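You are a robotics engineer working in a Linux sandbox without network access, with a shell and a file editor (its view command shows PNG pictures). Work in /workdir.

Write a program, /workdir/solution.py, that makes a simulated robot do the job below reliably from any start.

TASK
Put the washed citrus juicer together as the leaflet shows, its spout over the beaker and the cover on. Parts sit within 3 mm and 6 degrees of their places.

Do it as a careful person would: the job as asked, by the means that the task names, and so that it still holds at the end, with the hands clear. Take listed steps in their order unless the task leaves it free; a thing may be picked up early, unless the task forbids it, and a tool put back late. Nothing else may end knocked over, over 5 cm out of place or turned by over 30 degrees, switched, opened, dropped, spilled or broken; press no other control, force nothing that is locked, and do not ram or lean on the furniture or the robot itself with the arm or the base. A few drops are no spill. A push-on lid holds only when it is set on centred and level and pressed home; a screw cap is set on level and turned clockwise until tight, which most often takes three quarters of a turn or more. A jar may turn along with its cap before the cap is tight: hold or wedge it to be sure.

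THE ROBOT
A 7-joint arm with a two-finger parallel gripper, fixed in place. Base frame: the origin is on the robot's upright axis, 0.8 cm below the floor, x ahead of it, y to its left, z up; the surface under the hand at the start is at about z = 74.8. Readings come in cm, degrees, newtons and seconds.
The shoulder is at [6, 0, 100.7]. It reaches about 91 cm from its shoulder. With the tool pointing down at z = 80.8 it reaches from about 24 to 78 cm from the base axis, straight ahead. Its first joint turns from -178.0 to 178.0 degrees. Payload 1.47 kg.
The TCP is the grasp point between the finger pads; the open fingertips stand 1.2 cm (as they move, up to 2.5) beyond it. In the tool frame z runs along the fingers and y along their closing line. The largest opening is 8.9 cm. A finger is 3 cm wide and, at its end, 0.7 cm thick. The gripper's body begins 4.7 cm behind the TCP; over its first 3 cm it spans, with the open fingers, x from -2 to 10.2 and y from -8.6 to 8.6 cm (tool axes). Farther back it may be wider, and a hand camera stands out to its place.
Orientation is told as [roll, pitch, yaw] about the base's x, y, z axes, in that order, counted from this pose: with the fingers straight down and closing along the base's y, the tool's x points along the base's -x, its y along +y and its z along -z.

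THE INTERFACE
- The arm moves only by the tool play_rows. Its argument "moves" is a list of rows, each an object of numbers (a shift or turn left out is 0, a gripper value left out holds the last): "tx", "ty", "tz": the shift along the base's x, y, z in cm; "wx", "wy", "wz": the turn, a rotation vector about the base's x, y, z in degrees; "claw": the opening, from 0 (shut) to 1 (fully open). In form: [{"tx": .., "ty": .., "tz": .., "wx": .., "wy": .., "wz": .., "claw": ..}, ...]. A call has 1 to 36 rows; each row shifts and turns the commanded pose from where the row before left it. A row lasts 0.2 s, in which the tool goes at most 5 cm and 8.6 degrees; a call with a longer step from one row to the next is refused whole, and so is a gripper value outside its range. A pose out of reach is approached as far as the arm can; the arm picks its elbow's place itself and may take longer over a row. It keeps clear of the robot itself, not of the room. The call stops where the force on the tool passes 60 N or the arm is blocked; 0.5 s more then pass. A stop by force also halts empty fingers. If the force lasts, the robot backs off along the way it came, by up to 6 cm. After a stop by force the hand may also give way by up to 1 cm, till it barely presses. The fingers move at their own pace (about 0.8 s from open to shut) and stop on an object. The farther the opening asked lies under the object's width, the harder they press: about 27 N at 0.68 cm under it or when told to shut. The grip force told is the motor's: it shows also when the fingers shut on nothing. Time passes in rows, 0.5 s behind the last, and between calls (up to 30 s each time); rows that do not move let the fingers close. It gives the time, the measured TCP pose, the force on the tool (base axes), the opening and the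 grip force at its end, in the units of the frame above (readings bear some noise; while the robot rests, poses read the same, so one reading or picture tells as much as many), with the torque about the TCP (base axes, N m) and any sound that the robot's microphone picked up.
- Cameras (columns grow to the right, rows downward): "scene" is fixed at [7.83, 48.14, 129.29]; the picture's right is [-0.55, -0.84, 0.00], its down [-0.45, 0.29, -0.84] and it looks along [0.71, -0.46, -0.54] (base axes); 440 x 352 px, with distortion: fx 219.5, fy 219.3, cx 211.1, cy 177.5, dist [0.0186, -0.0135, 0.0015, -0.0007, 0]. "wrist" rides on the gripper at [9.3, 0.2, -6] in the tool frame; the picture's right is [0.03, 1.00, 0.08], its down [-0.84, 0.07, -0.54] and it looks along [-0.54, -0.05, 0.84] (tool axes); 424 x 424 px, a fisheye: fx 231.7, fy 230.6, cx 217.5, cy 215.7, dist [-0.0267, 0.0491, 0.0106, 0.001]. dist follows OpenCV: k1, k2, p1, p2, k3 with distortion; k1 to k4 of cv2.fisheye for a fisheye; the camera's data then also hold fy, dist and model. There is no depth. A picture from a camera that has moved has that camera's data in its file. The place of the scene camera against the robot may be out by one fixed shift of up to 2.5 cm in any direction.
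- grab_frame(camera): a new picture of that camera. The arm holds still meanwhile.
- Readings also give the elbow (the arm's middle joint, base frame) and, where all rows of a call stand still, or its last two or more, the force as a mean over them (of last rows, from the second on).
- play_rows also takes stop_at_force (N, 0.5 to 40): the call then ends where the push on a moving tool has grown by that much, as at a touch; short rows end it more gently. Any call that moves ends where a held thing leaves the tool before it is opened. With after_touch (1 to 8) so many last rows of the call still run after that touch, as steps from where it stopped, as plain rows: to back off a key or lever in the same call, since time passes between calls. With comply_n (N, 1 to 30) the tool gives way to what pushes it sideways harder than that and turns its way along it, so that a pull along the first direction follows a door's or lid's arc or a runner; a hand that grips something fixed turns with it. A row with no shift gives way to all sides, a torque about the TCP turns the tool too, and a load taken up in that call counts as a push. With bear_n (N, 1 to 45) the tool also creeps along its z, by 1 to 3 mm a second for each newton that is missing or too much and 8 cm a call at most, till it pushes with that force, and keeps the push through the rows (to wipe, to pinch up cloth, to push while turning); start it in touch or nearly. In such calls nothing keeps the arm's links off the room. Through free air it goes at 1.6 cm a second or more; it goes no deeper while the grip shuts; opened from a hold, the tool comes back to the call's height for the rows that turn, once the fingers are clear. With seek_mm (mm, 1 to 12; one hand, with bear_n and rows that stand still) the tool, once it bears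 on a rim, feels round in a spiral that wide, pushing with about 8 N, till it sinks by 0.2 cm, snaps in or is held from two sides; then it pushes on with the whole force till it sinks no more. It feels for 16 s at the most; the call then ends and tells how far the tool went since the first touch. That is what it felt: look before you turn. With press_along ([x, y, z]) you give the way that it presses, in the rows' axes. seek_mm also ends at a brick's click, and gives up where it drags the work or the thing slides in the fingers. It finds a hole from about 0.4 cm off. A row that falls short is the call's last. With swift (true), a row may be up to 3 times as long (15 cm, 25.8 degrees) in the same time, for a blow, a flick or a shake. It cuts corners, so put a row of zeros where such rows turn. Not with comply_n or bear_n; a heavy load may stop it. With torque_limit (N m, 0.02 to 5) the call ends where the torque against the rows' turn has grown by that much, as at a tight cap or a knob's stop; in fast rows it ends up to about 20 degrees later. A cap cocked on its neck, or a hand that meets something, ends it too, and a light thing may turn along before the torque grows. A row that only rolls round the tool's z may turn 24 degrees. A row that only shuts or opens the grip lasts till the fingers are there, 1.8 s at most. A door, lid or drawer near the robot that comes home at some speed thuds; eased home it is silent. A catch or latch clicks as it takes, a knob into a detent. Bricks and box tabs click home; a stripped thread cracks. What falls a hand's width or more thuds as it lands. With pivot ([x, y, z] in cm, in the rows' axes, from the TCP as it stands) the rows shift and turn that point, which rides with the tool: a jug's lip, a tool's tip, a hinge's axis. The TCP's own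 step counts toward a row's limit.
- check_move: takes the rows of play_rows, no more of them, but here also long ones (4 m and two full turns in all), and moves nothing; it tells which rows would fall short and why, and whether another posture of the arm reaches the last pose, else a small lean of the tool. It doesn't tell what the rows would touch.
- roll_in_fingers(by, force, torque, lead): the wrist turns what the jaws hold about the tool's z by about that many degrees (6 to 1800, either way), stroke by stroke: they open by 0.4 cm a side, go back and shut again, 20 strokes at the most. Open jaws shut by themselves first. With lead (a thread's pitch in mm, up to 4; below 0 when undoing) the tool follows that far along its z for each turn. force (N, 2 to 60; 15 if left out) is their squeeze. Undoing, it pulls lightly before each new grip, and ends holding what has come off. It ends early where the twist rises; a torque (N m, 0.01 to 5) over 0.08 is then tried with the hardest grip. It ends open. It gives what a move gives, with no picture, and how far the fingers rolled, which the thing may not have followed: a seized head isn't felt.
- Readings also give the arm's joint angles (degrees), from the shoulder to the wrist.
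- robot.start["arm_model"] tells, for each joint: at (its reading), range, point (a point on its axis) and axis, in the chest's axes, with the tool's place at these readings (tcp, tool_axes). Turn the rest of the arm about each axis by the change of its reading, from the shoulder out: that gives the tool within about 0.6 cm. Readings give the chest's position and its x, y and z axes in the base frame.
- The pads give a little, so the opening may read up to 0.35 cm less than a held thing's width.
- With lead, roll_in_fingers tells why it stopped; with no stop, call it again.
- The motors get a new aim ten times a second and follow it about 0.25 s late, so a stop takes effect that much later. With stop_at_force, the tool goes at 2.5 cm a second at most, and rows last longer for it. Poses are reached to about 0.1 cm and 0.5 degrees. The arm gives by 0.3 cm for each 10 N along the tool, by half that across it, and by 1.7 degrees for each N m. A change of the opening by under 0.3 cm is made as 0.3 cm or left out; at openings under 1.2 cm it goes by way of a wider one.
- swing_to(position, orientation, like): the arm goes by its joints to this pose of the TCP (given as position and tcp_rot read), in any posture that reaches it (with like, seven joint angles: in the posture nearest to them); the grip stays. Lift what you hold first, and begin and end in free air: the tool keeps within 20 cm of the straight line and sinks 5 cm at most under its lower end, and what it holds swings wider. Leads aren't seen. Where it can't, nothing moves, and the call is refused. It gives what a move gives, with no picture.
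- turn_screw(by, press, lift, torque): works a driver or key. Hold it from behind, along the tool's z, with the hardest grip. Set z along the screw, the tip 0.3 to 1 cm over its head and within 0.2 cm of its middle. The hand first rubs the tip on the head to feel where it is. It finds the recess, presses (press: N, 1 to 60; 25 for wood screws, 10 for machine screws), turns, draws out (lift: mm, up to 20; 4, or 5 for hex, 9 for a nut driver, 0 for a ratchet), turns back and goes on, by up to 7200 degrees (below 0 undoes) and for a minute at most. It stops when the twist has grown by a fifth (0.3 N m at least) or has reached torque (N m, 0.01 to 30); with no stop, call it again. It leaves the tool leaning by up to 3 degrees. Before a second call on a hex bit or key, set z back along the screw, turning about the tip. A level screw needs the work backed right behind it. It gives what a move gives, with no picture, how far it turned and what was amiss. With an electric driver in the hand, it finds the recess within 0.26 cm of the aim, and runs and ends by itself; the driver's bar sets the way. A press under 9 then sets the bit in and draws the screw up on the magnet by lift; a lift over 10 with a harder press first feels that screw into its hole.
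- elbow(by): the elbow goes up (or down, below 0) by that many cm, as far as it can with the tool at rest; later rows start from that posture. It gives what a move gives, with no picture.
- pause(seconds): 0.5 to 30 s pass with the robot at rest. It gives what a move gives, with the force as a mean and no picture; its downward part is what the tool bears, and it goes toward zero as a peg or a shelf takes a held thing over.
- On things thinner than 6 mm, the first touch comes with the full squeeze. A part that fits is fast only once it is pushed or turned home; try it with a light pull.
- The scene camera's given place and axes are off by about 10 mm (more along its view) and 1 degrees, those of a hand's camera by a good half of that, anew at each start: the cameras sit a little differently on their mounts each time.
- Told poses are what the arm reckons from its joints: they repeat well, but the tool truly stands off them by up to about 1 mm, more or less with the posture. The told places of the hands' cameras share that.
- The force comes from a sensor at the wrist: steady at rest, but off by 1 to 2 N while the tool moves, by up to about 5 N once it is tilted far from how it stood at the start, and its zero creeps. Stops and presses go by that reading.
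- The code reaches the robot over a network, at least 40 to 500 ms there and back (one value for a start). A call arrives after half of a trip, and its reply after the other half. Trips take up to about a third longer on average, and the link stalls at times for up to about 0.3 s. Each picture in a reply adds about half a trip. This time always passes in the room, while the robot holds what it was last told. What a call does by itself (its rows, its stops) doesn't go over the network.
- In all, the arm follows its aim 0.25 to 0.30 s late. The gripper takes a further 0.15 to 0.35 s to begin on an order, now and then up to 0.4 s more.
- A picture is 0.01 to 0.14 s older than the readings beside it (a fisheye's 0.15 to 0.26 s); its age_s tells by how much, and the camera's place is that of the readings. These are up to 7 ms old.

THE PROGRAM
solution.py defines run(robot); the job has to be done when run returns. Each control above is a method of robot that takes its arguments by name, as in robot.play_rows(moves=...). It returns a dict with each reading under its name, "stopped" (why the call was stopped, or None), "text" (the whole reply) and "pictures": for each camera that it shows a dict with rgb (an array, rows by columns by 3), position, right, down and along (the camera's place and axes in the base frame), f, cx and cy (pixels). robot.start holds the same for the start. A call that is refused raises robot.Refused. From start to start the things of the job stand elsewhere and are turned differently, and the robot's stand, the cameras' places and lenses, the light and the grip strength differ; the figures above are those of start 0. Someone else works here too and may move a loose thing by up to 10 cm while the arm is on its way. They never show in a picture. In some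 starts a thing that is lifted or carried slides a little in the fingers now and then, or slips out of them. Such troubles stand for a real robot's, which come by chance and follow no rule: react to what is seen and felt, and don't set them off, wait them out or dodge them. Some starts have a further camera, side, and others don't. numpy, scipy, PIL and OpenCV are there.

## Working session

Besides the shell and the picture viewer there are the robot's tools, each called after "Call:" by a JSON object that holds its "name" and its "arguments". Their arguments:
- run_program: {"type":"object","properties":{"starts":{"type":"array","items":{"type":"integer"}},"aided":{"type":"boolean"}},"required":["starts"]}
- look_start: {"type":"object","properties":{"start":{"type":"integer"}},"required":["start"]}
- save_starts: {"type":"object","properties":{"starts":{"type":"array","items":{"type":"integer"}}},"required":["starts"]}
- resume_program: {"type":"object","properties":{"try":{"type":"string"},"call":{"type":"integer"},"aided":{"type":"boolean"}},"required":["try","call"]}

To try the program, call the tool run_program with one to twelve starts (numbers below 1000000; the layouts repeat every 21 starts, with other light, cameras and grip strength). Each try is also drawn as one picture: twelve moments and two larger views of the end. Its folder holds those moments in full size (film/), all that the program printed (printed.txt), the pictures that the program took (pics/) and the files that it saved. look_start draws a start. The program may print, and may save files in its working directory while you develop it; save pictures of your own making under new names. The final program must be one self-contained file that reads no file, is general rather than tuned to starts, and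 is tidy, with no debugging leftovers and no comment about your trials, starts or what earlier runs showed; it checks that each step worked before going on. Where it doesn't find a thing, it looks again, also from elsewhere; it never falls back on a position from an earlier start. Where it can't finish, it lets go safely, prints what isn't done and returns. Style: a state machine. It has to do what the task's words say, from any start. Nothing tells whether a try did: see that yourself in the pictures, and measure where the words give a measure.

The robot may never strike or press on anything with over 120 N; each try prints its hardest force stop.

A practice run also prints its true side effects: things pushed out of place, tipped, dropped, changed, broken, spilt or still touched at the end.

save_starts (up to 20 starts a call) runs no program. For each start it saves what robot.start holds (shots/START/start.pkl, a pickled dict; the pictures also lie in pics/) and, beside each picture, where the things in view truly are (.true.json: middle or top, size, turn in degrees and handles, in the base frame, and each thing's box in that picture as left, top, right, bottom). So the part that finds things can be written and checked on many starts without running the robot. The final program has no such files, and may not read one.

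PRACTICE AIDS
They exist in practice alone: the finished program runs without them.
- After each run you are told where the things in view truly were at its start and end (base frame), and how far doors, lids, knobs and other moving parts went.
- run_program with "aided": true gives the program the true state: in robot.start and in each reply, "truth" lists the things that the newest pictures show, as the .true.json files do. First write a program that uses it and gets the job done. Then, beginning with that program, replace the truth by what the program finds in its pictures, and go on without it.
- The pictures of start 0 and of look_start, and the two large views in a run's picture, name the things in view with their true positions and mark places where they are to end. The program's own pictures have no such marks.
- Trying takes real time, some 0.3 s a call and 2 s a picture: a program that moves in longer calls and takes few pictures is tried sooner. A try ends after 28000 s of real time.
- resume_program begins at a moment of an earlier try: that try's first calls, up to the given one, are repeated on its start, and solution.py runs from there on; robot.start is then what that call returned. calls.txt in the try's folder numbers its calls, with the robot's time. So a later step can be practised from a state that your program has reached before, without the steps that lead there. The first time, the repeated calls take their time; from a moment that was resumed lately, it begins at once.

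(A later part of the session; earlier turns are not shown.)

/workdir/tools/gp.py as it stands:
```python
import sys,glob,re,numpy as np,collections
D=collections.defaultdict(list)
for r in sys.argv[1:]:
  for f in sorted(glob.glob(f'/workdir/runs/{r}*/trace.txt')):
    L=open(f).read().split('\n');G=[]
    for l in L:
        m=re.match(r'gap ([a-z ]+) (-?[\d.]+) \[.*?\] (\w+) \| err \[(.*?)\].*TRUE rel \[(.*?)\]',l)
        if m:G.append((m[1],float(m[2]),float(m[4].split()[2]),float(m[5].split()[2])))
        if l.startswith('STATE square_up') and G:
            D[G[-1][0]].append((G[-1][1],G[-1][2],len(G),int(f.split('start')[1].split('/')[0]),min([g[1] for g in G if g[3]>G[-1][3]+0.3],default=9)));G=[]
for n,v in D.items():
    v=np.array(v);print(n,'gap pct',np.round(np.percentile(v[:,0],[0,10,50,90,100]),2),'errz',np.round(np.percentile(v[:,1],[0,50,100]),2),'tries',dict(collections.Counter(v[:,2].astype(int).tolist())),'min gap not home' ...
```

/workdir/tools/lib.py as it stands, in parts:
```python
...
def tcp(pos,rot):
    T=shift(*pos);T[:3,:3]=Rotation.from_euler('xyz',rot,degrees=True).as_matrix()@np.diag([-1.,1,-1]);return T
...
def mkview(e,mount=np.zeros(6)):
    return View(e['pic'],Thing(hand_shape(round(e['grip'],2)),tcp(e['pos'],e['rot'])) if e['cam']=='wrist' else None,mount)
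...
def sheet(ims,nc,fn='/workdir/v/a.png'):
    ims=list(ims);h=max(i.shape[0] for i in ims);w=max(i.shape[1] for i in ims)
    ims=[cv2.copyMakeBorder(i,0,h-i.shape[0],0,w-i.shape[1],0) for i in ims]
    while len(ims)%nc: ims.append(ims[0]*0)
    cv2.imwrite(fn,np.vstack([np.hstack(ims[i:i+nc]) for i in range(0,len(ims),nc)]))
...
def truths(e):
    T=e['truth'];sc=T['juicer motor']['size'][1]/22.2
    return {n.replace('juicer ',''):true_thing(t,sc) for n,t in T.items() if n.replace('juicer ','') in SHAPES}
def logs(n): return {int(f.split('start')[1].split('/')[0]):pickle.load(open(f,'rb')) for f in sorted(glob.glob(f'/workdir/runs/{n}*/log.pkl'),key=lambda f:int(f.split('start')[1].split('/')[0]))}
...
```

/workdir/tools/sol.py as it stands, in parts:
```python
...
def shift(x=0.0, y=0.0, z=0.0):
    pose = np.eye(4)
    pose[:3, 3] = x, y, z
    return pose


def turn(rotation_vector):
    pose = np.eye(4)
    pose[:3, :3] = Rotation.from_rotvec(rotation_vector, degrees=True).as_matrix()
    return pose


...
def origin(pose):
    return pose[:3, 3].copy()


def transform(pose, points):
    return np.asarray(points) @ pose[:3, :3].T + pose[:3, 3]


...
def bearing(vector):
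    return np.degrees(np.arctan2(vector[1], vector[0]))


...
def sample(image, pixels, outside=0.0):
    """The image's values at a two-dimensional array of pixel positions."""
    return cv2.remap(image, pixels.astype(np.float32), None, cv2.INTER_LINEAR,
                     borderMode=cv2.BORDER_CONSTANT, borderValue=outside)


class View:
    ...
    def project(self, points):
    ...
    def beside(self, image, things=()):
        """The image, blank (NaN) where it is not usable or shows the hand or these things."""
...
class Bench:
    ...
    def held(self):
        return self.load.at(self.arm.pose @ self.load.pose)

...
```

Call:
{"name": "run_program", "arguments": {"starts": [170,171,172,173,174,175,176,177,178,179,151,155], "aided": true}}

```text
start 170: the program ran to its end; ended at 558 s after 318 calls; force stops 0; side effects: none; picture: runs/042_start170/film.png
truly, at the start (base frame, cm): juicer motor middle [63.1, -7.8, 80.4], turned 76.0 degrees; drip pan middle [57.9, 28.0, 75.8], turned 118.0 degrees; drip grid middle [56.4, 14.6, 76.3], turned 32.0 degrees; juice beaker middle [63.2, -31.6, 78.0], turned 125.0 degrees; drive shaft middle [50.6, -30.7, 78.4], turned -61.0 degrees; juice bowl middle [65.4, -44.7, 77.5], turned 60.0 degrees; pulp strainer middle [50.2, -46.3, 75.8], turned -172.0 degrees; small reamer middle [55.4, -32.7, 76.7], turned 127.0 degrees; large reamer middle [65.3, 14.9, 77.5], turned -58.0 degrees; dust cover middle [71.8, 24.5, 79.1], turned -137.0 degrees; parts tray middle [65.8, 21.5, 75.2], turned -94.0 degrees
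truly, at the end (base frame, cm): juicer motor middle [63.1, -7.8, 80.4], turned 76.0 degrees; drip pan middle [70.0, -9.5, 76.2], turned 76.0 degrees; drip grid middle [70.0, -9.6, 77.1], turned 75.0 degrees; juice beaker middle [70.1, -9.6, 79.8], turned -39.0 degrees; juice bowl middle [60.7, -7.0, 87.4], turned 76.0 degrees; pulp strainer middle [58.8, -6.6, 87.3], turned -152.0 degrees; large reamer middle [58.8, -6.6, 92.5], turned 30.0 degrees; dust cover middle [58.7, -6.5, 93.4], turned -61.0 degrees; teal t-shirt middle [92.7, 5.7, 78.9], its own corners (two of the hem, then the upper outer ends) [[83.2, 5.9, 75.0], [94.0, 7.5, 74.7], [83.3, -6.2, 75.7], [86.5, 12.5, 74.6]], the middle of its top edge [103.4, 1.3, 74.9], 12% lying open; citrus juicer leaflet middle [88.2, -37.1, 87.8], turned -96.0 degrees
The juicer is put together.

start 171: the program ran to its end; ended at 639 s after 348 calls; force stops 0; side effects: none; picture: runs/042_start171/film.png
truly, at the start (base frame, cm): juicer motor middle [43.7, -1.6, 80.9], turned -59.0 degrees; drip pan middle [50.7, 21.1, 76.3], turned 131.0 degrees; drip grid middle [52.5, 32.0, 76.8], turned -91.0 degrees; juice beaker middle [67.4, -26.4, 78.5], turned -90.0 degrees; drive shaft middle [54.4, -23.7, 78.9], turned -34.0 degrees; juice bowl middle [66.7, 29.3, 77.9], turned -167.0 degrees; pulp strainer middle [56.5, -37.9, 76.3], turned -135.0 degrees; small reamer middle [59.8, -26.0, 77.2], turned 46.0 degrees; large reamer middle [62.2, 17.2, 77.9], turned 11.0 degrees; dust cover middle [70.8, -37.5, 79.6], turned 95.0 degrees
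truly, at the end (base frame, cm): juicer motor middle [43.7, -1.6, 80.9], turned -59.0 degrees; drip pan middle [37.5, -5.4, 76.6], turned 32.0 degrees; drip grid middle [37.5, -5.5, 77.5], turned 122.0 degrees; juice beaker middle [37.6, -5.5, 80.3], turned 1.0 degrees; juice bowl middle [45.8, -0.2, 87.9], turned -58.0 degrees; pulp strainer middle [47.5, 0.9, 87.8], turned -126.0 degrees; large reamer middle [47.5, 0.9, 93.1], turned -61.0 degrees; dust cover middle [47.5, 0.8, 93.9], turned 126.0 degrees
The juicer is put together.

start 172: the program ran to its end; ended at 659 s after 342 calls; force stops 0; side effects: none; picture: runs/042_start172/film.png
truly, at the start (base frame, cm): juicer motor middle [55.0, 5.8, 79.2], turned -143.0 degrees; drip pan middle [51.8, 29.5, 74.9], turned 39.0 degrees; drip grid middle [50.7, 39.8, 75.4], turned -51.0 degrees; juice beaker middle [62.1, 24.0, 77.0], turned 16.0 degrees; drive shaft middle [51.1, -20.2, 77.5], turned -136.0 degrees; juice bowl middle [69.0, -32.8, 76.5], turned -102.0 degrees; pulp strainer middle [54.3, -38.5, 75.0], turned -31.0 degrees; small reamer middle [59.2, -21.4, 75.8], turned 150.0 degrees; large reamer middle [69.5, -22.5, 76.5], turned -15.0 degrees; dust cover middle [65.0, 38.8, 78.1], turned 112.0 degrees
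truly, at the end (base frame, cm): juicer motor middle [55.0, 5.8, 79.2], turned -143.0 degrees; drip pan middle [51.0, 11.3, 75.3], turned -143.0 degrees; drip grid middle [50.9, 11.3, 76.1], turned 36.0 degrees; juice beaker middle [50.9, 11.4, 78.7], turned -67.0 degrees; juice bowl middle [56.5, 4.0, 85.9], turned -144.0 degrees; pulp strainer middle [57.6, 2.5, 85.8], turned 7.0 degrees; large reamer middle [57.6, 2.5, 90.8], turned 81.0 degrees; dust cover middle [57.6, 2.4, 91.6], turned 148.0 degrees; parts tray middle [60.8, 34.1, 74.4], turned -89.0 degrees
take: the juice bowl is not where it was
The juicer is put together.

start 173: the program ran to its end; ended at 704 s after 342 calls; force stops 0; side effects: none; picture: runs/042_start173/film.png
truly, at the start (base frame, cm): juicer motor middle [52.7, 5.7, 79.0], turned 174.0 degrees; drip pan middle [54.7, 43.1, 74.7], turned -21.0 degrees; drip grid middle [54.7, 30.5, 75.1], turned 166.0 degrees; juice beaker middle [62.8, 28.9, 76.7], turned 128.0 degrees; drive shaft middle [51.8, -13.6, 77.2], turned -85.0 degrees; juice bowl middle [72.4, -26.8, 76.3], turned 32.0 degrees; pulp strainer middle [55.4, -30.4, 74.7], turned -176.0 degrees; small reamer middle [58.8, -16.8, 75.5], turned -27.0 degrees; large reamer middle [69.6, -15.3, 76.3], turned 168.0 degrees; dust cover middle [67.9, 41.8, 77.8], turned 159.0 degrees
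truly, at the end (base frame, cm): juicer motor middle [52.7, 5.7, 79.0], turned 174.0 degrees; drip pan middle [53.4, 12.4, 75.0], turned -96.0 degrees; drip grid middle [53.4, 12.4, 75.9], turned 174.0 degrees; juice beaker middle [53.4, 12.5, 78.5], turned 152.0 degrees; juice bowl middle [52.4, 3.4, 85.7], turned 175.0 degrees; pulp strainer middle [52.2, 1.5, 85.6], turned -148.0 degrees; large reamer middle [52.3, 1.4, 90.6], turned -96.0 degrees; dust cover middle [52.3, 1.4, 91.4], turned 124.0 degrees; parts tray middle [62.7, 38.2, 74.1], turned -95.0 degrees
take: the small reamer is not where it was
The juicer is put together.

start 174: the program ran to its end; ended at 680 s after 352 calls; force stops 0; side effects: none; picture: runs/042_start174/film.png
truly, at the start (base frame, cm): juicer motor middle [54.9, 1.4, 80.0], turned 45.0 degrees; drip pan middle [58.6, 26.6, 75.6], turned -117.0 degrees; drip grid middle [60.3, 38.1, 76.1], turned 64.0 degrees; juice beaker middle [67.7, 24.4, 77.7], turned -37.0 degrees; drive shaft middle [52.0, -21.9, 78.2], turned 27.0 degrees; juice bowl middle [74.2, 36.4, 77.2], turned 108.0 degrees; pulp strainer middle [53.5, -33.8, 75.6], turned -64.0 degrees; small reamer middle [60.1, -19.2, 76.5], turned -166.0 degrees; large reamer middle [66.0, -20.1, 77.2], turned 95.0 degrees; dust cover middle [67.8, -34.0, 78.8], turned -31.0 degrees
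truly, at the end (base frame, cm): juicer motor middle [54.9, 1.4, 80.0], turned 45.0 degrees; drip pan middle [59.9, -3.5, 75.9], turned -135.0 degrees; drip grid middle [59.8, -3.5, 76.8], turned 45.0 degrees; juice beaker middle [59.9, -3.5, 79.5], turned -86.0 degrees; juice bowl middle [53.0, 3.3, 87.0], turned 44.0 degrees; pulp strainer middle [51.7, 4.7, 86.8], turned -46.0 degrees; large reamer middle [51.7, 4.7, 92.0], turned 0.0 degrees; dust cover middle [51.7, 4.7, 92.8], turned -107.0 degrees; parts tray middle [61.0, -28.1, 75.0], turned -93.0 degrees
carry: the hand was stopped on its way up
The juicer is put together.

start 175: the program ran to its end; ended at 536 s after 318 calls; force stops 0; side effects: none; picture: runs/042_start175/film.png
truly, at the start (base frame, cm): juicer motor middle [49.0, -15.9, 80.2], turned 29.0 degrees; drip pan middle [54.1, 17.5, 75.9], turned 175.0 degrees; drip grid middle [52.9, 7.0, 76.4], turned 67.0 degrees; juice beaker middle [59.7, -44.6, 78.0], turned -142.0 degrees; drive shaft middle [46.0, -42.5, 78.4], turned -160.0 degrees; juice bowl middle [66.5, 17.2, 77.5], turned -11.0 degrees; pulp strainer middle [49.0, -56.5, 76.0], turned -37.0 degrees; small reamer middle [52.4, -43.4, 76.8], turned 57.0 degrees; large reamer middle [61.8, 5.2, 77.5], turned 52.0 degrees; dust cover middle [64.2, -56.3, 79.0], turned 108.0 degrees
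truly, at the end (base frame, cm): juicer motor middle [49.0, -15.9, 80.2], turned 29.0 degrees; drip pan middle [52.3, -21.9, 76.3], turned 118.0 degrees; drip grid middle [52.3, -21.9, 77.1], turned 29.0 degrees; juice beaker middle [52.4, -21.9, 79.7], turned -143.0 degrees; juice bowl middle [47.9, -13.7, 86.9], turned 29.0 degrees; pulp strainer middle [46.9, -12.1, 86.8], turned -38.0 degrees; large reamer middle [47.0, -12.1, 91.7], turned -62.0 degrees; dust cover middle [47.0, -12.0, 92.5], turned 137.0 degrees
The juicer is put together.

start 176: the program ran to its end; ended at 629 s after 341 calls; force stops 0; side effects: none; picture: runs/042_start176/film.png
truly, at the start (base frame, cm): juicer motor middle [56.4, 46.4, 80.3], turned 126.0 degrees; drip pan middle [37.3, 52.8, 75.7], turned 22.0 degrees; drip grid middle [30.8, 60.4, 76.2], turned 31.0 degrees; juice beaker middle [46.4, 55.5, 77.9], turned -67.0 degrees; drive shaft middle [61.0, 16.7, 78.4], turned -56.0 degrees; juice bowl middle [40.3, 68.9, 77.4], turned -94.0 degrees; pulp strainer middle [75.6, 9.5, 75.8], turned 135.0 degrees; small reamer middle [66.5, 20.7, 76.6], turned 7.0 degrees; large reamer middle [69.2, 26.3, 77.4], turned -51.0 degrees; dust cover middle [82.0, 22.9, 79.0], turned -131.0 degrees
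truly, at the end (base frame, cm): juicer motor middle [53.1, 43.4, 80.3], turned 126.0 degrees; drip pan middle [59.0, 47.6, 76.1], turned 36.0 degrees; drip grid middle [59.0, 47.6, 77.0], turned 126.0 degrees; juice beaker middle [58.9, 47.5, 79.8], turned -122.0 degrees; juice bowl middle [51.0, 42.0, 87.4], turned 124.0 degrees; pulp strainer middle [49.4, 41.0, 87.3], turned 79.0 degrees; large reamer middle [49.4, 40.8, 92.5], turned 35.0 degrees; dust cover middle [49.4, 40.8, 93.4], turned -96.0 degrees; parts tray middle [38.9, 62.8, 75.1], turned -46.0 degrees
The juicer is put together.

start 177: the program ran to its end; ended at 604 s after 339 calls; force stops 0; side effects: none; picture: runs/042_start177/film.png
truly, at the start (base frame, cm): juicer motor middle [62.4, 2.7, 79.8], turned 121.0 degrees; drip pan middle [58.7, 38.9, 75.1], turned -108.0 degrees; drip grid middle [58.3, 28.1, 75.6], turned -130.0 degrees; juice beaker middle [68.4, 25.6, 77.3], turned -136.0 degrees; drive shaft middle [52.5, -14.5, 77.8], turned 11.0 degrees; juice bowl middle [75.7, 34.0, 76.8], turned -120.0 degrees; pulp strainer middle [53.4, -29.1, 75.2], turned -69.0 degrees; small reamer middle [58.4, -14.8, 76.0], turned -155.0 degrees; large reamer middle [65.9, -20.4, 76.8], turned -8.0 degrees; dust cover middle [69.0, -33.3, 78.5], turned 37.0 degrees; parts tray middle [68.4, 32.0, 74.5], turned -98.0 degrees
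truly, at the end (base frame, cm): juicer motor middle [62.4, 2.7, 79.8], turned 121.0 degrees; drip pan middle [68.6, 6.3, 75.5], turned 30.0 degrees; drip grid middle [68.6, 6.3, 76.4], turned -60.0 degrees; juice beaker middle [68.6, 6.3, 79.2], turned -135.0 degrees; drive shaft middle [58.5, 0.4, 87.9], turned 2.0 degrees; juice bowl middle [60.3, 1.4, 86.9], turned 120.0 degrees; pulp strainer middle [58.6, 0.4, 86.7], turned -36.0 degrees; large reamer middle [58.5, 0.4, 92.0], turned -59.0 degrees; dust cover middle [58.5, 0.4, 92.9], turned 8.0 degrees; teal t-shirt middle [94.8, 19.3, 78.2], its own corners (two of the hem, then the upper outer ends) [[85.4, 19.4, 74.4], [96.1, 21.0, 74.0], [85.4, 7.4, 75.0], [88.7, 26.0, 74.0]], the middle of its top edge [105.5, 14.7, 74.3], 12% lying open; parts tray middle [68.4, 32.0, 74.5], turned -98.0 degrees
take: the drip grid is not where it was
The juicer is put together.

start 178: the program ran to its end; ended at 635 s after 319 calls; force stops 0; side effects: none; picture: runs/042_start178/film.png
truly, at the start (base frame, cm): juicer motor middle [66.0, 2.9, 80.1], turned 11.0 degrees; drip pan middle [57.6, 37.5, 75.7], turned -14.0 degrees; drip grid middle [57.6, 24.2, 76.2], turned 83.0 degrees; juice beaker middle [66.5, 24.5, 77.8], turned 35.0 degrees; drive shaft middle [52.1, -18.8, 78.3], turned 66.0 degrees; juice bowl middle [72.4, 36.8, 77.3], turned -144.0 degrees; pulp strainer middle [57.7, -31.3, 75.8], turned 59.0 degrees; small reamer middle [61.3, -21.9, 76.6], turned 67.0 degrees; large reamer middle [71.5, -18.1, 77.3], turned -160.0 degrees; dust cover middle [73.0, -30.1, 78.9], turned -83.0 degrees; parts tray middle [65.5, 32.3, 75.2], turned -87.0 degrees
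truly, at the end (base frame, cm): juicer motor middle [66.0, 2.9, 80.1], turned 11.0 degrees; drip pan middle [67.3, -3.9, 76.0], turned 11.0 degrees; drip grid middle [67.3, -3.9, 76.9], turned 11.0 degrees; juice beaker middle [67.4, -3.9, 79.6], turned -43.0 degrees; juice bowl middle [65.5, 5.5, 86.9], turned 11.0 degrees; pulp strainer middle [65.1, 7.4, 86.8], turned 73.0 degrees; large reamer middle [65.2, 7.4, 91.8], turned -81.0 degrees; dust cover middle [65.1, 7.4, 92.6], turned -42.0 degrees; citrus juicer leaflet middle [92.7, -23.6, 87.7], turned -91.0 degrees; parts tray middle [65.1, -27.6, 75.2], turned -92.0 degrees
The juicer is put together.

start 179: the program ran to its end; ended at 592 s after 325 calls; force stops 0; side effects: none; picture: runs/042_start179/film.png
truly, at the start (base frame, cm): juicer motor middle [55.0, -4.1, 78.7], turned -53.0 degrees; drip pan middle [51.1, 30.8, 74.4], turned -177.0 degrees; drip grid middle [52.6, 15.2, 74.8], turned 26.0 degrees; juice beaker middle [71.3, -27.3, 76.4], turned -132.0 degrees; drive shaft middle [57.0, -24.5, 76.9], turned -38.0 degrees; juice bowl middle [66.6, 27.2, 76.0], turned -160.0 degrees; pulp strainer middle [58.2, -40.1, 74.4], turned -171.0 degrees; small reamer middle [60.8, -26.3, 75.2], turned -113.0 degrees; large reamer middle [61.6, 17.0, 76.0], turned -7.0 degrees; dust cover middle [73.9, -41.5, 77.5], turned -76.0 degrees
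truly, at the end (base frame, cm): juicer motor middle [55.0, -4.1, 78.7], turned -53.0 degrees; drip pan middle [49.6, -8.3, 74.7], turned 127.0 degrees; drip grid middle [49.7, -8.3, 75.5], turned 127.0 degrees; juice beaker middle [49.6, -8.3, 78.2], turned -35.0 degrees; juice bowl middle [56.9, -2.5, 85.4], turned -53.0 degrees; pulp strainer middle [58.4, -1.4, 85.3], turned -136.0 degrees; large reamer middle [58.4, -1.4, 90.3], turned -52.0 degrees; dust cover middle [58.5, -1.4, 91.1], turned -69.0 degrees
The juicer is put together.

start 151: the program ran to its end; ended at 562 s after 318 calls; force stops 0; side effects: none; picture: runs/042_start151/film.png
truly, at the start (base frame, cm): juicer motor middle [55.0, 5.8, 79.2], turned -143.0 degrees; drip pan middle [51.8, 29.5, 74.9], turned 39.0 degrees; drip grid middle [50.7, 39.8, 75.4], turned -51.0 degrees; juice beaker middle [62.1, 24.0, 77.0], turned 16.0 degrees; drive shaft middle [51.1, -20.2, 77.5], turned -136.0 degrees; juice bowl middle [69.0, -32.8, 76.5], turned -102.0 degrees; pulp strainer middle [54.3, -38.5, 75.0], turned -31.0 degrees; small reamer middle [59.2, -21.4, 75.8], turned 150.0 degrees; large reamer middle [69.5, -22.5, 76.5], turned -15.0 degrees; dust cover middle [65.0, 38.8, 78.1], turned 112.0 degrees; parts tray middle [63.3, -31.1, 74.4], turned -90.0 degrees
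truly, at the end (base frame, cm): juicer motor middle [55.0, 5.8, 79.2], turned -143.0 degrees; drip pan middle [51.0, 11.3, 75.3], turned -143.0 degrees; drip grid middle [51.0, 11.3, 76.1], turned 36.0 degrees; juice beaker middle [51.0, 11.3, 78.7], turned -67.0 degrees; juice bowl middle [56.4, 4.1, 85.9], turned -144.0 degrees; pulp strainer middle [57.5, 2.5, 85.9], turned 5.0 degrees; large reamer middle [57.6, 2.5, 90.8], turned 81.0 degrees; dust cover middle [57.6, 2.5, 91.6], turned 151.0 degrees; parts tray middle [60.8, 34.1, 74.4], turned -89.0 degrees
The juicer is put together.

start 155: the program ran to its end; ended at 643 s after 345 calls; force stops 0; side effects: none; picture: runs/042_start155/film.png
truly, at the start (base frame, cm): juicer motor middle [56.4, 46.4, 80.3], turned 126.0 degrees; drip pan middle [37.3, 52.8, 75.7], turned 22.0 degrees; drip grid middle [30.8, 60.4, 76.2], turned 31.0 degrees; juice beaker middle [46.4, 55.5, 77.9], turned -67.0 degrees; drive shaft middle [61.0, 16.7, 78.4], turned -56.0 degrees; juice bowl middle [40.3, 68.9, 77.4], turned -94.0 degrees; pulp strainer middle [75.6, 9.5, 75.8], turned 135.0 degrees; small reamer middle [66.5, 20.7, 76.6], turned 7.0 degrees; large reamer middle [69.2, 26.3, 77.4], turned -51.0 degrees; dust cover middle [82.0, 22.9, 79.0], turned -131.0 degrees
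truly, at the end (base frame, cm): juicer motor middle [54.5, 45.1, 80.3], turned 127.0 degrees; drip pan middle [60.3, 49.4, 76.1], turned 37.0 degrees; drip grid middle [60.3, 49.4, 77.0], turned 127.0 degrees; juice beaker middle [60.4, 49.4, 79.8], turned -120.0 degrees; juice bowl middle [52.3, 43.6, 87.4], turned 127.0 degrees; pulp strainer middle [50.7, 42.4, 87.3], turned 149.0 degrees; large reamer middle [50.9, 42.4, 92.5], turned -143.0 degrees; dust cover middle [50.9, 42.4, 93.4], turned -94.0 degrees; parts tray middle [38.9, 62.8, 75.1], turned -46.0 degrees
The juicer is put together.
```

```bash
cd /workdir && cp -r src src_042; export OMP_NUM_THREADS=1; cat tools/end.py | head -30; python3 tools/end.py 042;  python3 tools/end.py 040; python3 tools/gp.py 042
```

```text
"""end.py RUN: last true pose of each part against the motor / against its base"""
from lib import *
for r in sys.argv[1:]:
  for s,L in logs(r).items():
    e=L[-1];T=truths(e);M=T['motor'];o=[];D={'motor':np.zeros(3)}
    for p in PARTS:
        P=inv(M.pose)@T[p.name].pose;D[p.name]=d=origin(P)-np.r_[0,max(p.seat[0],-11.13),p.seat[1]]*M.scale
        o.append('%s %.2f/%.2f%s'%(p.name.split()[1][:4],norm(d),norm(d-D[p.base]),' %d°'%round(wrap(yaw(P),p.period)) if p.period else ''))
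    print(s,' | '.join(o))
151 pan 0.12/0.12 0° | grid 0.12/0.12 -1° | beak 0.12/0.02 | shaf 0.03/0.03 0° | bowl 0.18/0.18 -1° | stra 0.14/0.06 | ream 0.03/0.00 0° | ream 0.13/0.11 -1° | cove 0.12/0.10
155 pan 0.10/0.10 0° | grid 0.10/0.10 0° | beak 0.19/0.10 | shaf 0.04/0.04 0° | bowl 0.20/0.20 0° | stra 0.18/0.03 | ream 0.09/0.10 0° | ream 0.08/0.11 0° | cove 0.08/0.23
170 pan 0.10/0.10 0° | grid 0.12/0.12 -1° | beak 0.16/0.11 | shaf 0.06/0.06 0° | bowl 0.20/0.20 0° | stra 0.13/0.10 | ream 0.14/0.12 0° | ream 0.13/0.06 -1° | cove 0.24/0.13
171 pan 0.10/0.10 1° | grid 0.20/0.20 1° | beak 0.20/0.10 | shaf 0.07/0.07 0° | bowl 0.15/0.15 1° | stra 0.20/0.08 | ream 0.10/0.09 0° | ream 0.19/0.15 -2° | cove 0.11/0.08
172 pan 0.12/0.12 0° | grid 0.08/0.08 -1° | beak 0.17/0.10 | shaf 0.03/0.03 0° | bowl 0.09/0.09 -1° | stra 0.12/0.05 | ream 0.13/0.10 0° | ream 0.13/0.15 -1° | cove 0.03/0.06
173 pan 0.07/0.07 0° | grid 0.08/0.08 0° | beak 0.05/0.10 | shaf 0.07/0.07 1° | bowl 0.06/0.06 1° | stra 0.08/0.03 | ream 0.07/0.00 0° | ream 0.09/0.12 0° | cove 0.06/0.12
174 pan 0.12/0.12 0° | grid 0.09/0.09 0° | beak 0.10/0.11 | shaf 0.11/0.11 0° | bowl 0.25/0.25 -1° | stra 0.20/0.10 | ream 0.18/0.15 0° | ream 0.20/0.12 0° | cove 0.20/0.11
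175 pan 0.09/0.09 -1° | grid 0.10/0.10 0° | beak 0.15/0.10 | shaf 0.11/0.11 0° | bowl 0.15/0.15 0° | stra 0.09/0.10 | ream 0.11/0.08 -1° | ream 0.10/0.04 -1° | cove 0.19/0.06
176 pan 0.12/0.12 0° | grid 0.12/0.12 0° | beak 0.17/0.14 | shaf 0.07/0.07 0° | bowl 0.17/0.17 -2° | stra 0.27/0.15 | ream 0.06/0.10 1° | ream 0.10/0.11 -1° | cove 0.10/0.13
177 pan 0.14/0.14 -1° | grid 0.11/0.11 -1° | beak 0.11/0.02 | shaf 0.04/0.04 1° | bowl 0.04/0.04 -1° | stra 0.09/0.06 | ream 0.08/0.09 -1° | ream 0.05/0.04 0° | cove 0.08/0.09
178 pan 0.12/0.12 0° | grid 0.14/0.14 0° | beak 0.14/0.10 | shaf 0.16/0.16 0° | bowl 0.25/0.25 0° | stra 0.25/0.03 | ream 0.14/0.06 0° | ream 0.25/0.11 -2° | cove 0.27/0.07
179 pan 0.16/0.16 0° | grid 0.18/0.18 0° | beak 0.16/0.13 | shaf 0.08/0.08 0° | bowl 0.17/0.17 0° | stra 0.12/0.06 | ream 0.10/0.12 0° | ream 0.12/0.15 1° | cove 0.13/0.09
147 pan 0.19/0.19 0° | grid 0.25/0.25 0° | beak 0.14/0.22 | shaf 0.08/0.08 1° | bowl 0.10/0.10 -1° | stra 0.18/0.10 | ream 0.07/0.02 2° | ream 0.13/0.15 0° | cove 0.12/0.02
148 pan 0.18/0.18 0° | grid 0.14/0.14 0° | beak 0.30/0.16 | shaf 0.08/0.08 0° | bowl 0.23/0.23 0° | stra 0.26/0.05 | ream 0.16/0.10 0° | ream 0.22/0.11 1° | cove 0.24/0.18
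149 pan 0.14/0.14 0° | grid 0.12/0.12 -1° | beak 0.15/0.15 | shaf 0.04/0.04 -1° | bowl 0.02/0.02 0° | stra 0.07/0.06 | ream 0.08/0.06 -1° | ream 0.12/0.12 0° | cove 0.11/0.13
150 pan 0.11/0.11 0° | grid 0.11/0.11 0° | beak 0.02/0.10 | shaf 0.06/0.06 0° | bowl 0.14/0.14 -1° | stra 0.11/0.06 | ream 0.09/0.09 -1° | ream 0.11/0.15 -1° | cove 0.05/0.15
151 pan 0.12/0.12 0° | grid 1.36/1.36 5° | beak 17.06/17.33 | shaf 25.30/25.30 7° | bowl 39.13/39.13 41° | stra 42.42/17.45 | ream 27.80/9.54 -7° | ream 31.06/10.36 -7° | cove 39.55/72.35
152 pan 0.05/0.05 0° | grid 0.06/0.06 0° | beak 0.14/0.10 | shaf 0.07/0.07 1° | bowl 0.08/0.08 0° | stra 0.08/0.01 | ream 0.06/0.10 2° | ream 0.10/0.15 1° | cove 0.08/0.02
153 pan 0.12/0.12 -1° | grid 0.07/0.07 0° | beak 0.17/0.11 | shaf 0.11/0.11 0° | bowl 0.20/0.20 -1° | stra 0.28/0.12 | ream 0.11/0.05 0° | ream 0.09/0.12 0° | cove 0.19/0.11
154 pan 0.04/0.04 0° | grid 0.23/0.23 0° | beak 0.22/0.01 | shaf 0.11/0.11 0° | bowl 0.22/0.22 2° | stra 0.19/0.04 | ream 0.11/0.08 0° | ream 0.18/0.15 0° | cove 0.29/0.08
155 pan 0.12/0.12 0° | grid 0.10/0.10 0° | beak 17.86/17.94 | shaf 29.36/29.36 -3° | bowl 29.46/29.46 139° | stra 42.66/67.98 | ream 30.69/8.55 0° | ream 28.61/6.22 2° | cove 39.30/60.80
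156 pan 0.08/0.08 0° | grid 0.02/0.02 0° | beak 0.02/0.02 | shaf 0.06/0.06 0° | bowl 0.15/0.15 0° | stra 0.12/0.04 | ream 0.09/0.09 0° | ream 0.06/0.04 -1° | cove 0.17/0.17
157 pan 0.15/0.15 0° | grid 0.17/0.17 0° | beak 0.15/0.03 | shaf 0.09/0.09 0° | bowl 0.14/0.14 0° | stra 0.14/0.07 | ream 0.06/0.06 -1° | ream 0.07/0.04 0° | cove 0.17/0.09
158 pan 0.13/0.13 0° | grid 0.11/0.11 0° | beak 0.16/0.08 | shaf 0.08/0.08 0° | bowl 0.12/0.12 0° | stra 0.07/0.06 | ream 0.08/0.16 0° | ream 0.05/0.04 1° | cove 0.11/0.16
drip pan gap pct [-0.09  0.    0.05  0.21  0.23] errz [-0.14  0.01  0.26] tries {1: 8, 2: 4} min gap not home [0.58 0.58 0.59 0.62] []
drip grid gap pct [-0.02 -0.01  0.04  0.06  0.2 ] errz [-0.08  0.02  0.12] tries {1: 10, 2: 2} min gap not home [1.32 1.45 9.   9.  ] []
juice beaker gap pct [-0.09 -0.02  0.05  0.07  0.11] errz [-0.12  0.01  0.14] tries {1: 12} min gap not home [9. 9. 9. 9.] []
drive shaft gap pct [-0.03 -0.02  0.03  0.08  0.13] errz [-0.1   0.02  0.15] tries {1: 11, 2: 1} min gap not home [1.17 9.   9.   9.  ] []
juice bowl gap pct [-0.09 -0.02  0.04  0.12  0.22] errz [-0.12  0.04  0.37] tries {1: 12} min gap not home [9. 9. 9. 9.] []
pulp strainer gap pct [-0.03 -0.02  0.05  0.11  0.15] errz [-0.02  0.04  0.2 ] tries {1: 12} min gap not home [9. 9. 9. 9.] []
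small reamer gap pct [-0.06 -0.04  0.02  0.07  0.07] errz [-0.13 -0.    0.07] tries {1: 12} min gap not home [9. 9. 9. 9.] []
large reamer gap pct [-0.06 -0.02  0.    0.03  0.04] errz [-0.05 -0.02  0.14] tries {1: 12} min gap not home [9. 9. 9. 9.] []
dust cover gap pct [0.03 0.07 0.11 0.25 0.4 ] errz [-0.07  0.04  0.19] tries {1: 12} min gap not home [9. 9. 9. 9.] []
```

```bash
cd /workdir && export OMP_NUM_THREADS=1; cat > /tmp/t6.py <<'EOF'
import sys,re;sys.path.insert(0,'/workdir/tools')
from lib import *
R={}
for r in ('035','040','042'):
  for s,L in logs(r).items():
    if 'withdraw' not in L[-1]['tag'] or len(L[-1]['seated'])<9:continue
    for n,y in (('juice bowl',0),('pulp strainer',0),('dust cover',0),('juice beaker',-11.13),('drip grid',-11.13),('drip pan',-11.13),('drive shaft',0),('large reamer',0)):
        i=max(i for i,e in enumerate(L) if 'fit_in '+n in e['tag']);k=min(k for k,e in enumerate(L) if 'inspect '+n in e['tag'] and k>i)
        A=tcp(L[i]['pos'],L[i]['rot']);A=turn(Z*bearing(A[:3,0]))[:3,:3];row=[]
        for e in (L[i],L[k],L[-1]):
            T=truths(e);M=T['motor'];d=origin(T[n].pose)-transform(M.frame,(0,y,0));row.append((d@A)[:2])
        row.append(d[:2]);row.append((d@M.pose[:3,:3])[:2])
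        R.setdefault(n,[]).append(row)
for n,v in R.items():
    v=np.array(v);print(n,len(v))
    for j,t in enumerate(('held(tool)','released(tool)','end(tool)','end(world)','end(motor)')):print('   ',t,'mean',v[:,j].mean(0),'sd',v[:,j].std(0),'max',round(norm(v[:,j],axis=1).max(),2))
EOF
python3 /tmp/t6.py
```

```text
juice bowl 32
    held(tool) mean [-0.08  0.01] sd [0.08 0.09] max 0.28
    released(tool) mean [-0.07 -0.  ] sd [0.07 0.08] max 0.24
    end(tool) mean [-0.06  0.  ] sd [0.1  0.11] max 0.25
    end(world) mean [-0.01  0.12] sd [0.07 0.07] max 0.25
    end(motor) mean [-0.01  0.05] sd [0.11 0.1 ] max 0.25
pulp strainer 32
    held(tool) mean [ 0.04 -0.  ] sd [0.09 0.09] max 0.24
    released(tool) mean [0.03 0.12] sd [0.06 0.08] max 0.27
    end(tool) mean [0.03 0.12] sd [0.07 0.07] max 0.28
    end(world) mean [-0.01  0.12] sd [0.07 0.07] max 0.28
    end(motor) mean [-0.01  0.03] sd [0.11 0.11] max 0.28
dust cover 32
    held(tool) mean [-0.01  0.09] sd [0.08 0.1 ] max 0.34
    released(tool) mean [-0.01  0.09] sd [0.08 0.1 ] max 0.28
    end(tool) mean [-0.01  0.09] sd [0.08 0.1 ] max 0.28
    end(world) mean [-0.01  0.1 ] sd [0.08 0.09] max 0.28
    end(motor) mean [-0.01  0.06] sd [0.11 0.09] max 0.28
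juice beaker 32
    held(tool) mean [0.05 0.01] sd [0.11 0.11] max 0.33
    released(tool) mean [0.04 0.01] sd [0.1 0.1] max 0.28
    end(tool) mean [0.05 0.01] sd [0.1 0.1] max 0.29
    end(world) mean [0.07 0.01] sd [0.08 0.11] max 0.29
    end(motor) mean [ 0.02 -0.01] sd [0.11 0.11] max 0.29
drip grid 32
    held(tool) mean [-0.02  0.02] sd [0.11 0.11] max 0.32
    released(tool) mean [-0.01  0.01] sd [0.1  0.09] max 0.28
    end(tool) mean [-0.01  0.01] sd [0.1  0.09] max 0.28
    end(world) mean [0.05 0.01] sd [0.07 0.11] max 0.28
    end(motor) mean [0.01 0.01] sd [0.09 0.1 ] max 0.28
drip pan 32
    held(tool) mean [ 0.02 -0.01] sd [0.06 0.09] max 0.25
    released(tool) mean [ 0.02 -0.03] sd [0.07 0.06] max 0.17
    end(tool) mean [ 0. -0.] sd [0.07 0.08] max 0.19
    end(world) mean [ 0.04 -0.  ] sd [0.06 0.08] max 0.19
    end(motor) mean [-0.01 -0.  ] sd [0.08 0.07] max 0.19
drive shaft 32
    held(tool) mean [-0.    0.01] sd [0.05 0.07] max 0.25
    released(tool) mean [0.01 0.01] sd [0.05 0.06] max 0.16
    end(tool) mean [-0.    0.04] sd [0.05 0.05] max 0.16
    end(world) mean [0.01 0.04] sd [0.05 0.04] max 0.16
    end(motor) mean [0.01 0.04] sd [0.05 0.05] max 0.16
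large reamer 32
    held(tool) mean [0.03 0.06] sd [0.06 0.08] max 0.24
    released(tool) mean [0.02 0.05] sd [0.07 0.08] max 0.24
    end(tool) mean [0.02 0.05] sd [0.07 0.08] max 0.24
    end(world) mean [0.02 0.08] sd [0.06 0.06] max 0.24
    end(motor) mean [-0.01  0.04] sd [0.08 0.08] max 0.24
```

```bash
cd /workdir && export OMP_NUM_THREADS=1; cat > /tmp/t7.py <<'EOF'
import sys,re;sys.path.insert(0,'/workdir/tools')
from lib import *
ims={};
for r in ('042','041','040','035','034'):
  for s,L in logs(r).items():
    if s%21 in ims:continue
    t=next((e['truth'][k] for e in L[::-1] for k in e['truth'] if 'leaflet' in k),None)
    if not t:continue
    if not ims:print(t)
    P=shift(*t['centre'])@turn(Z*t['yaw']);w,d,h=t['size']
    u,v=np.meshgrid(np.linspace(-.55,.55,300),np.linspace(.5,-.5,225));G=transform(P,np.stack([u*w,v*h*0.33,v*h],-1).reshape(-1,3)).reshape(225,300,3)
    best=None
    for e in L:
        if e['cam']!='wrist':continue
        V=mkview(e);q=V.project(G[::15,::20]);m=V.beside(np.ones((424,424),np.float32));vis=np.isfinite(sample(m,q,np.nan)).mean()
        a=cv2.contourArea(q[[0,0,-1,-1],[0,-1,-1,0]].astype(np.float32))*vis**6
        if best is None or a>best[0]:best=(a,V)
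    V=best[1];q=V.project(G).astype(np.float32);im=cv2.remap(V.rgb[...,::-1].astype(np.uint8),q[...,0],q[...,1],cv2.INTER_CUBIC)
    im=np.clip(im*235./np.percentile(im,95),0,255).astype(np.uint8);cv2.putText(im,str(s%21),(4,16),0,.6,(0,0,255),2);ims[s%21]=im
print(sorted(ims));sheet([ims[k] for k in sorted(ims)],5)
EOF
python3 /tmp/t7.py
```

```text
{'name': 'citrus juicer leaflet', 'centre': [92.5, -19.9, 86.9], 'size': [42.0, 19.3, 26.5], 'yaw': -90.0, 'tilt': 0, 'foot_top_z': [73.7, 100.2]}
[0, 1, 2, 3, 4, 5, 6, 7, 8, 9, 10, 11, 12, 13, 14, 15, 16, 17, 18, 19]
```

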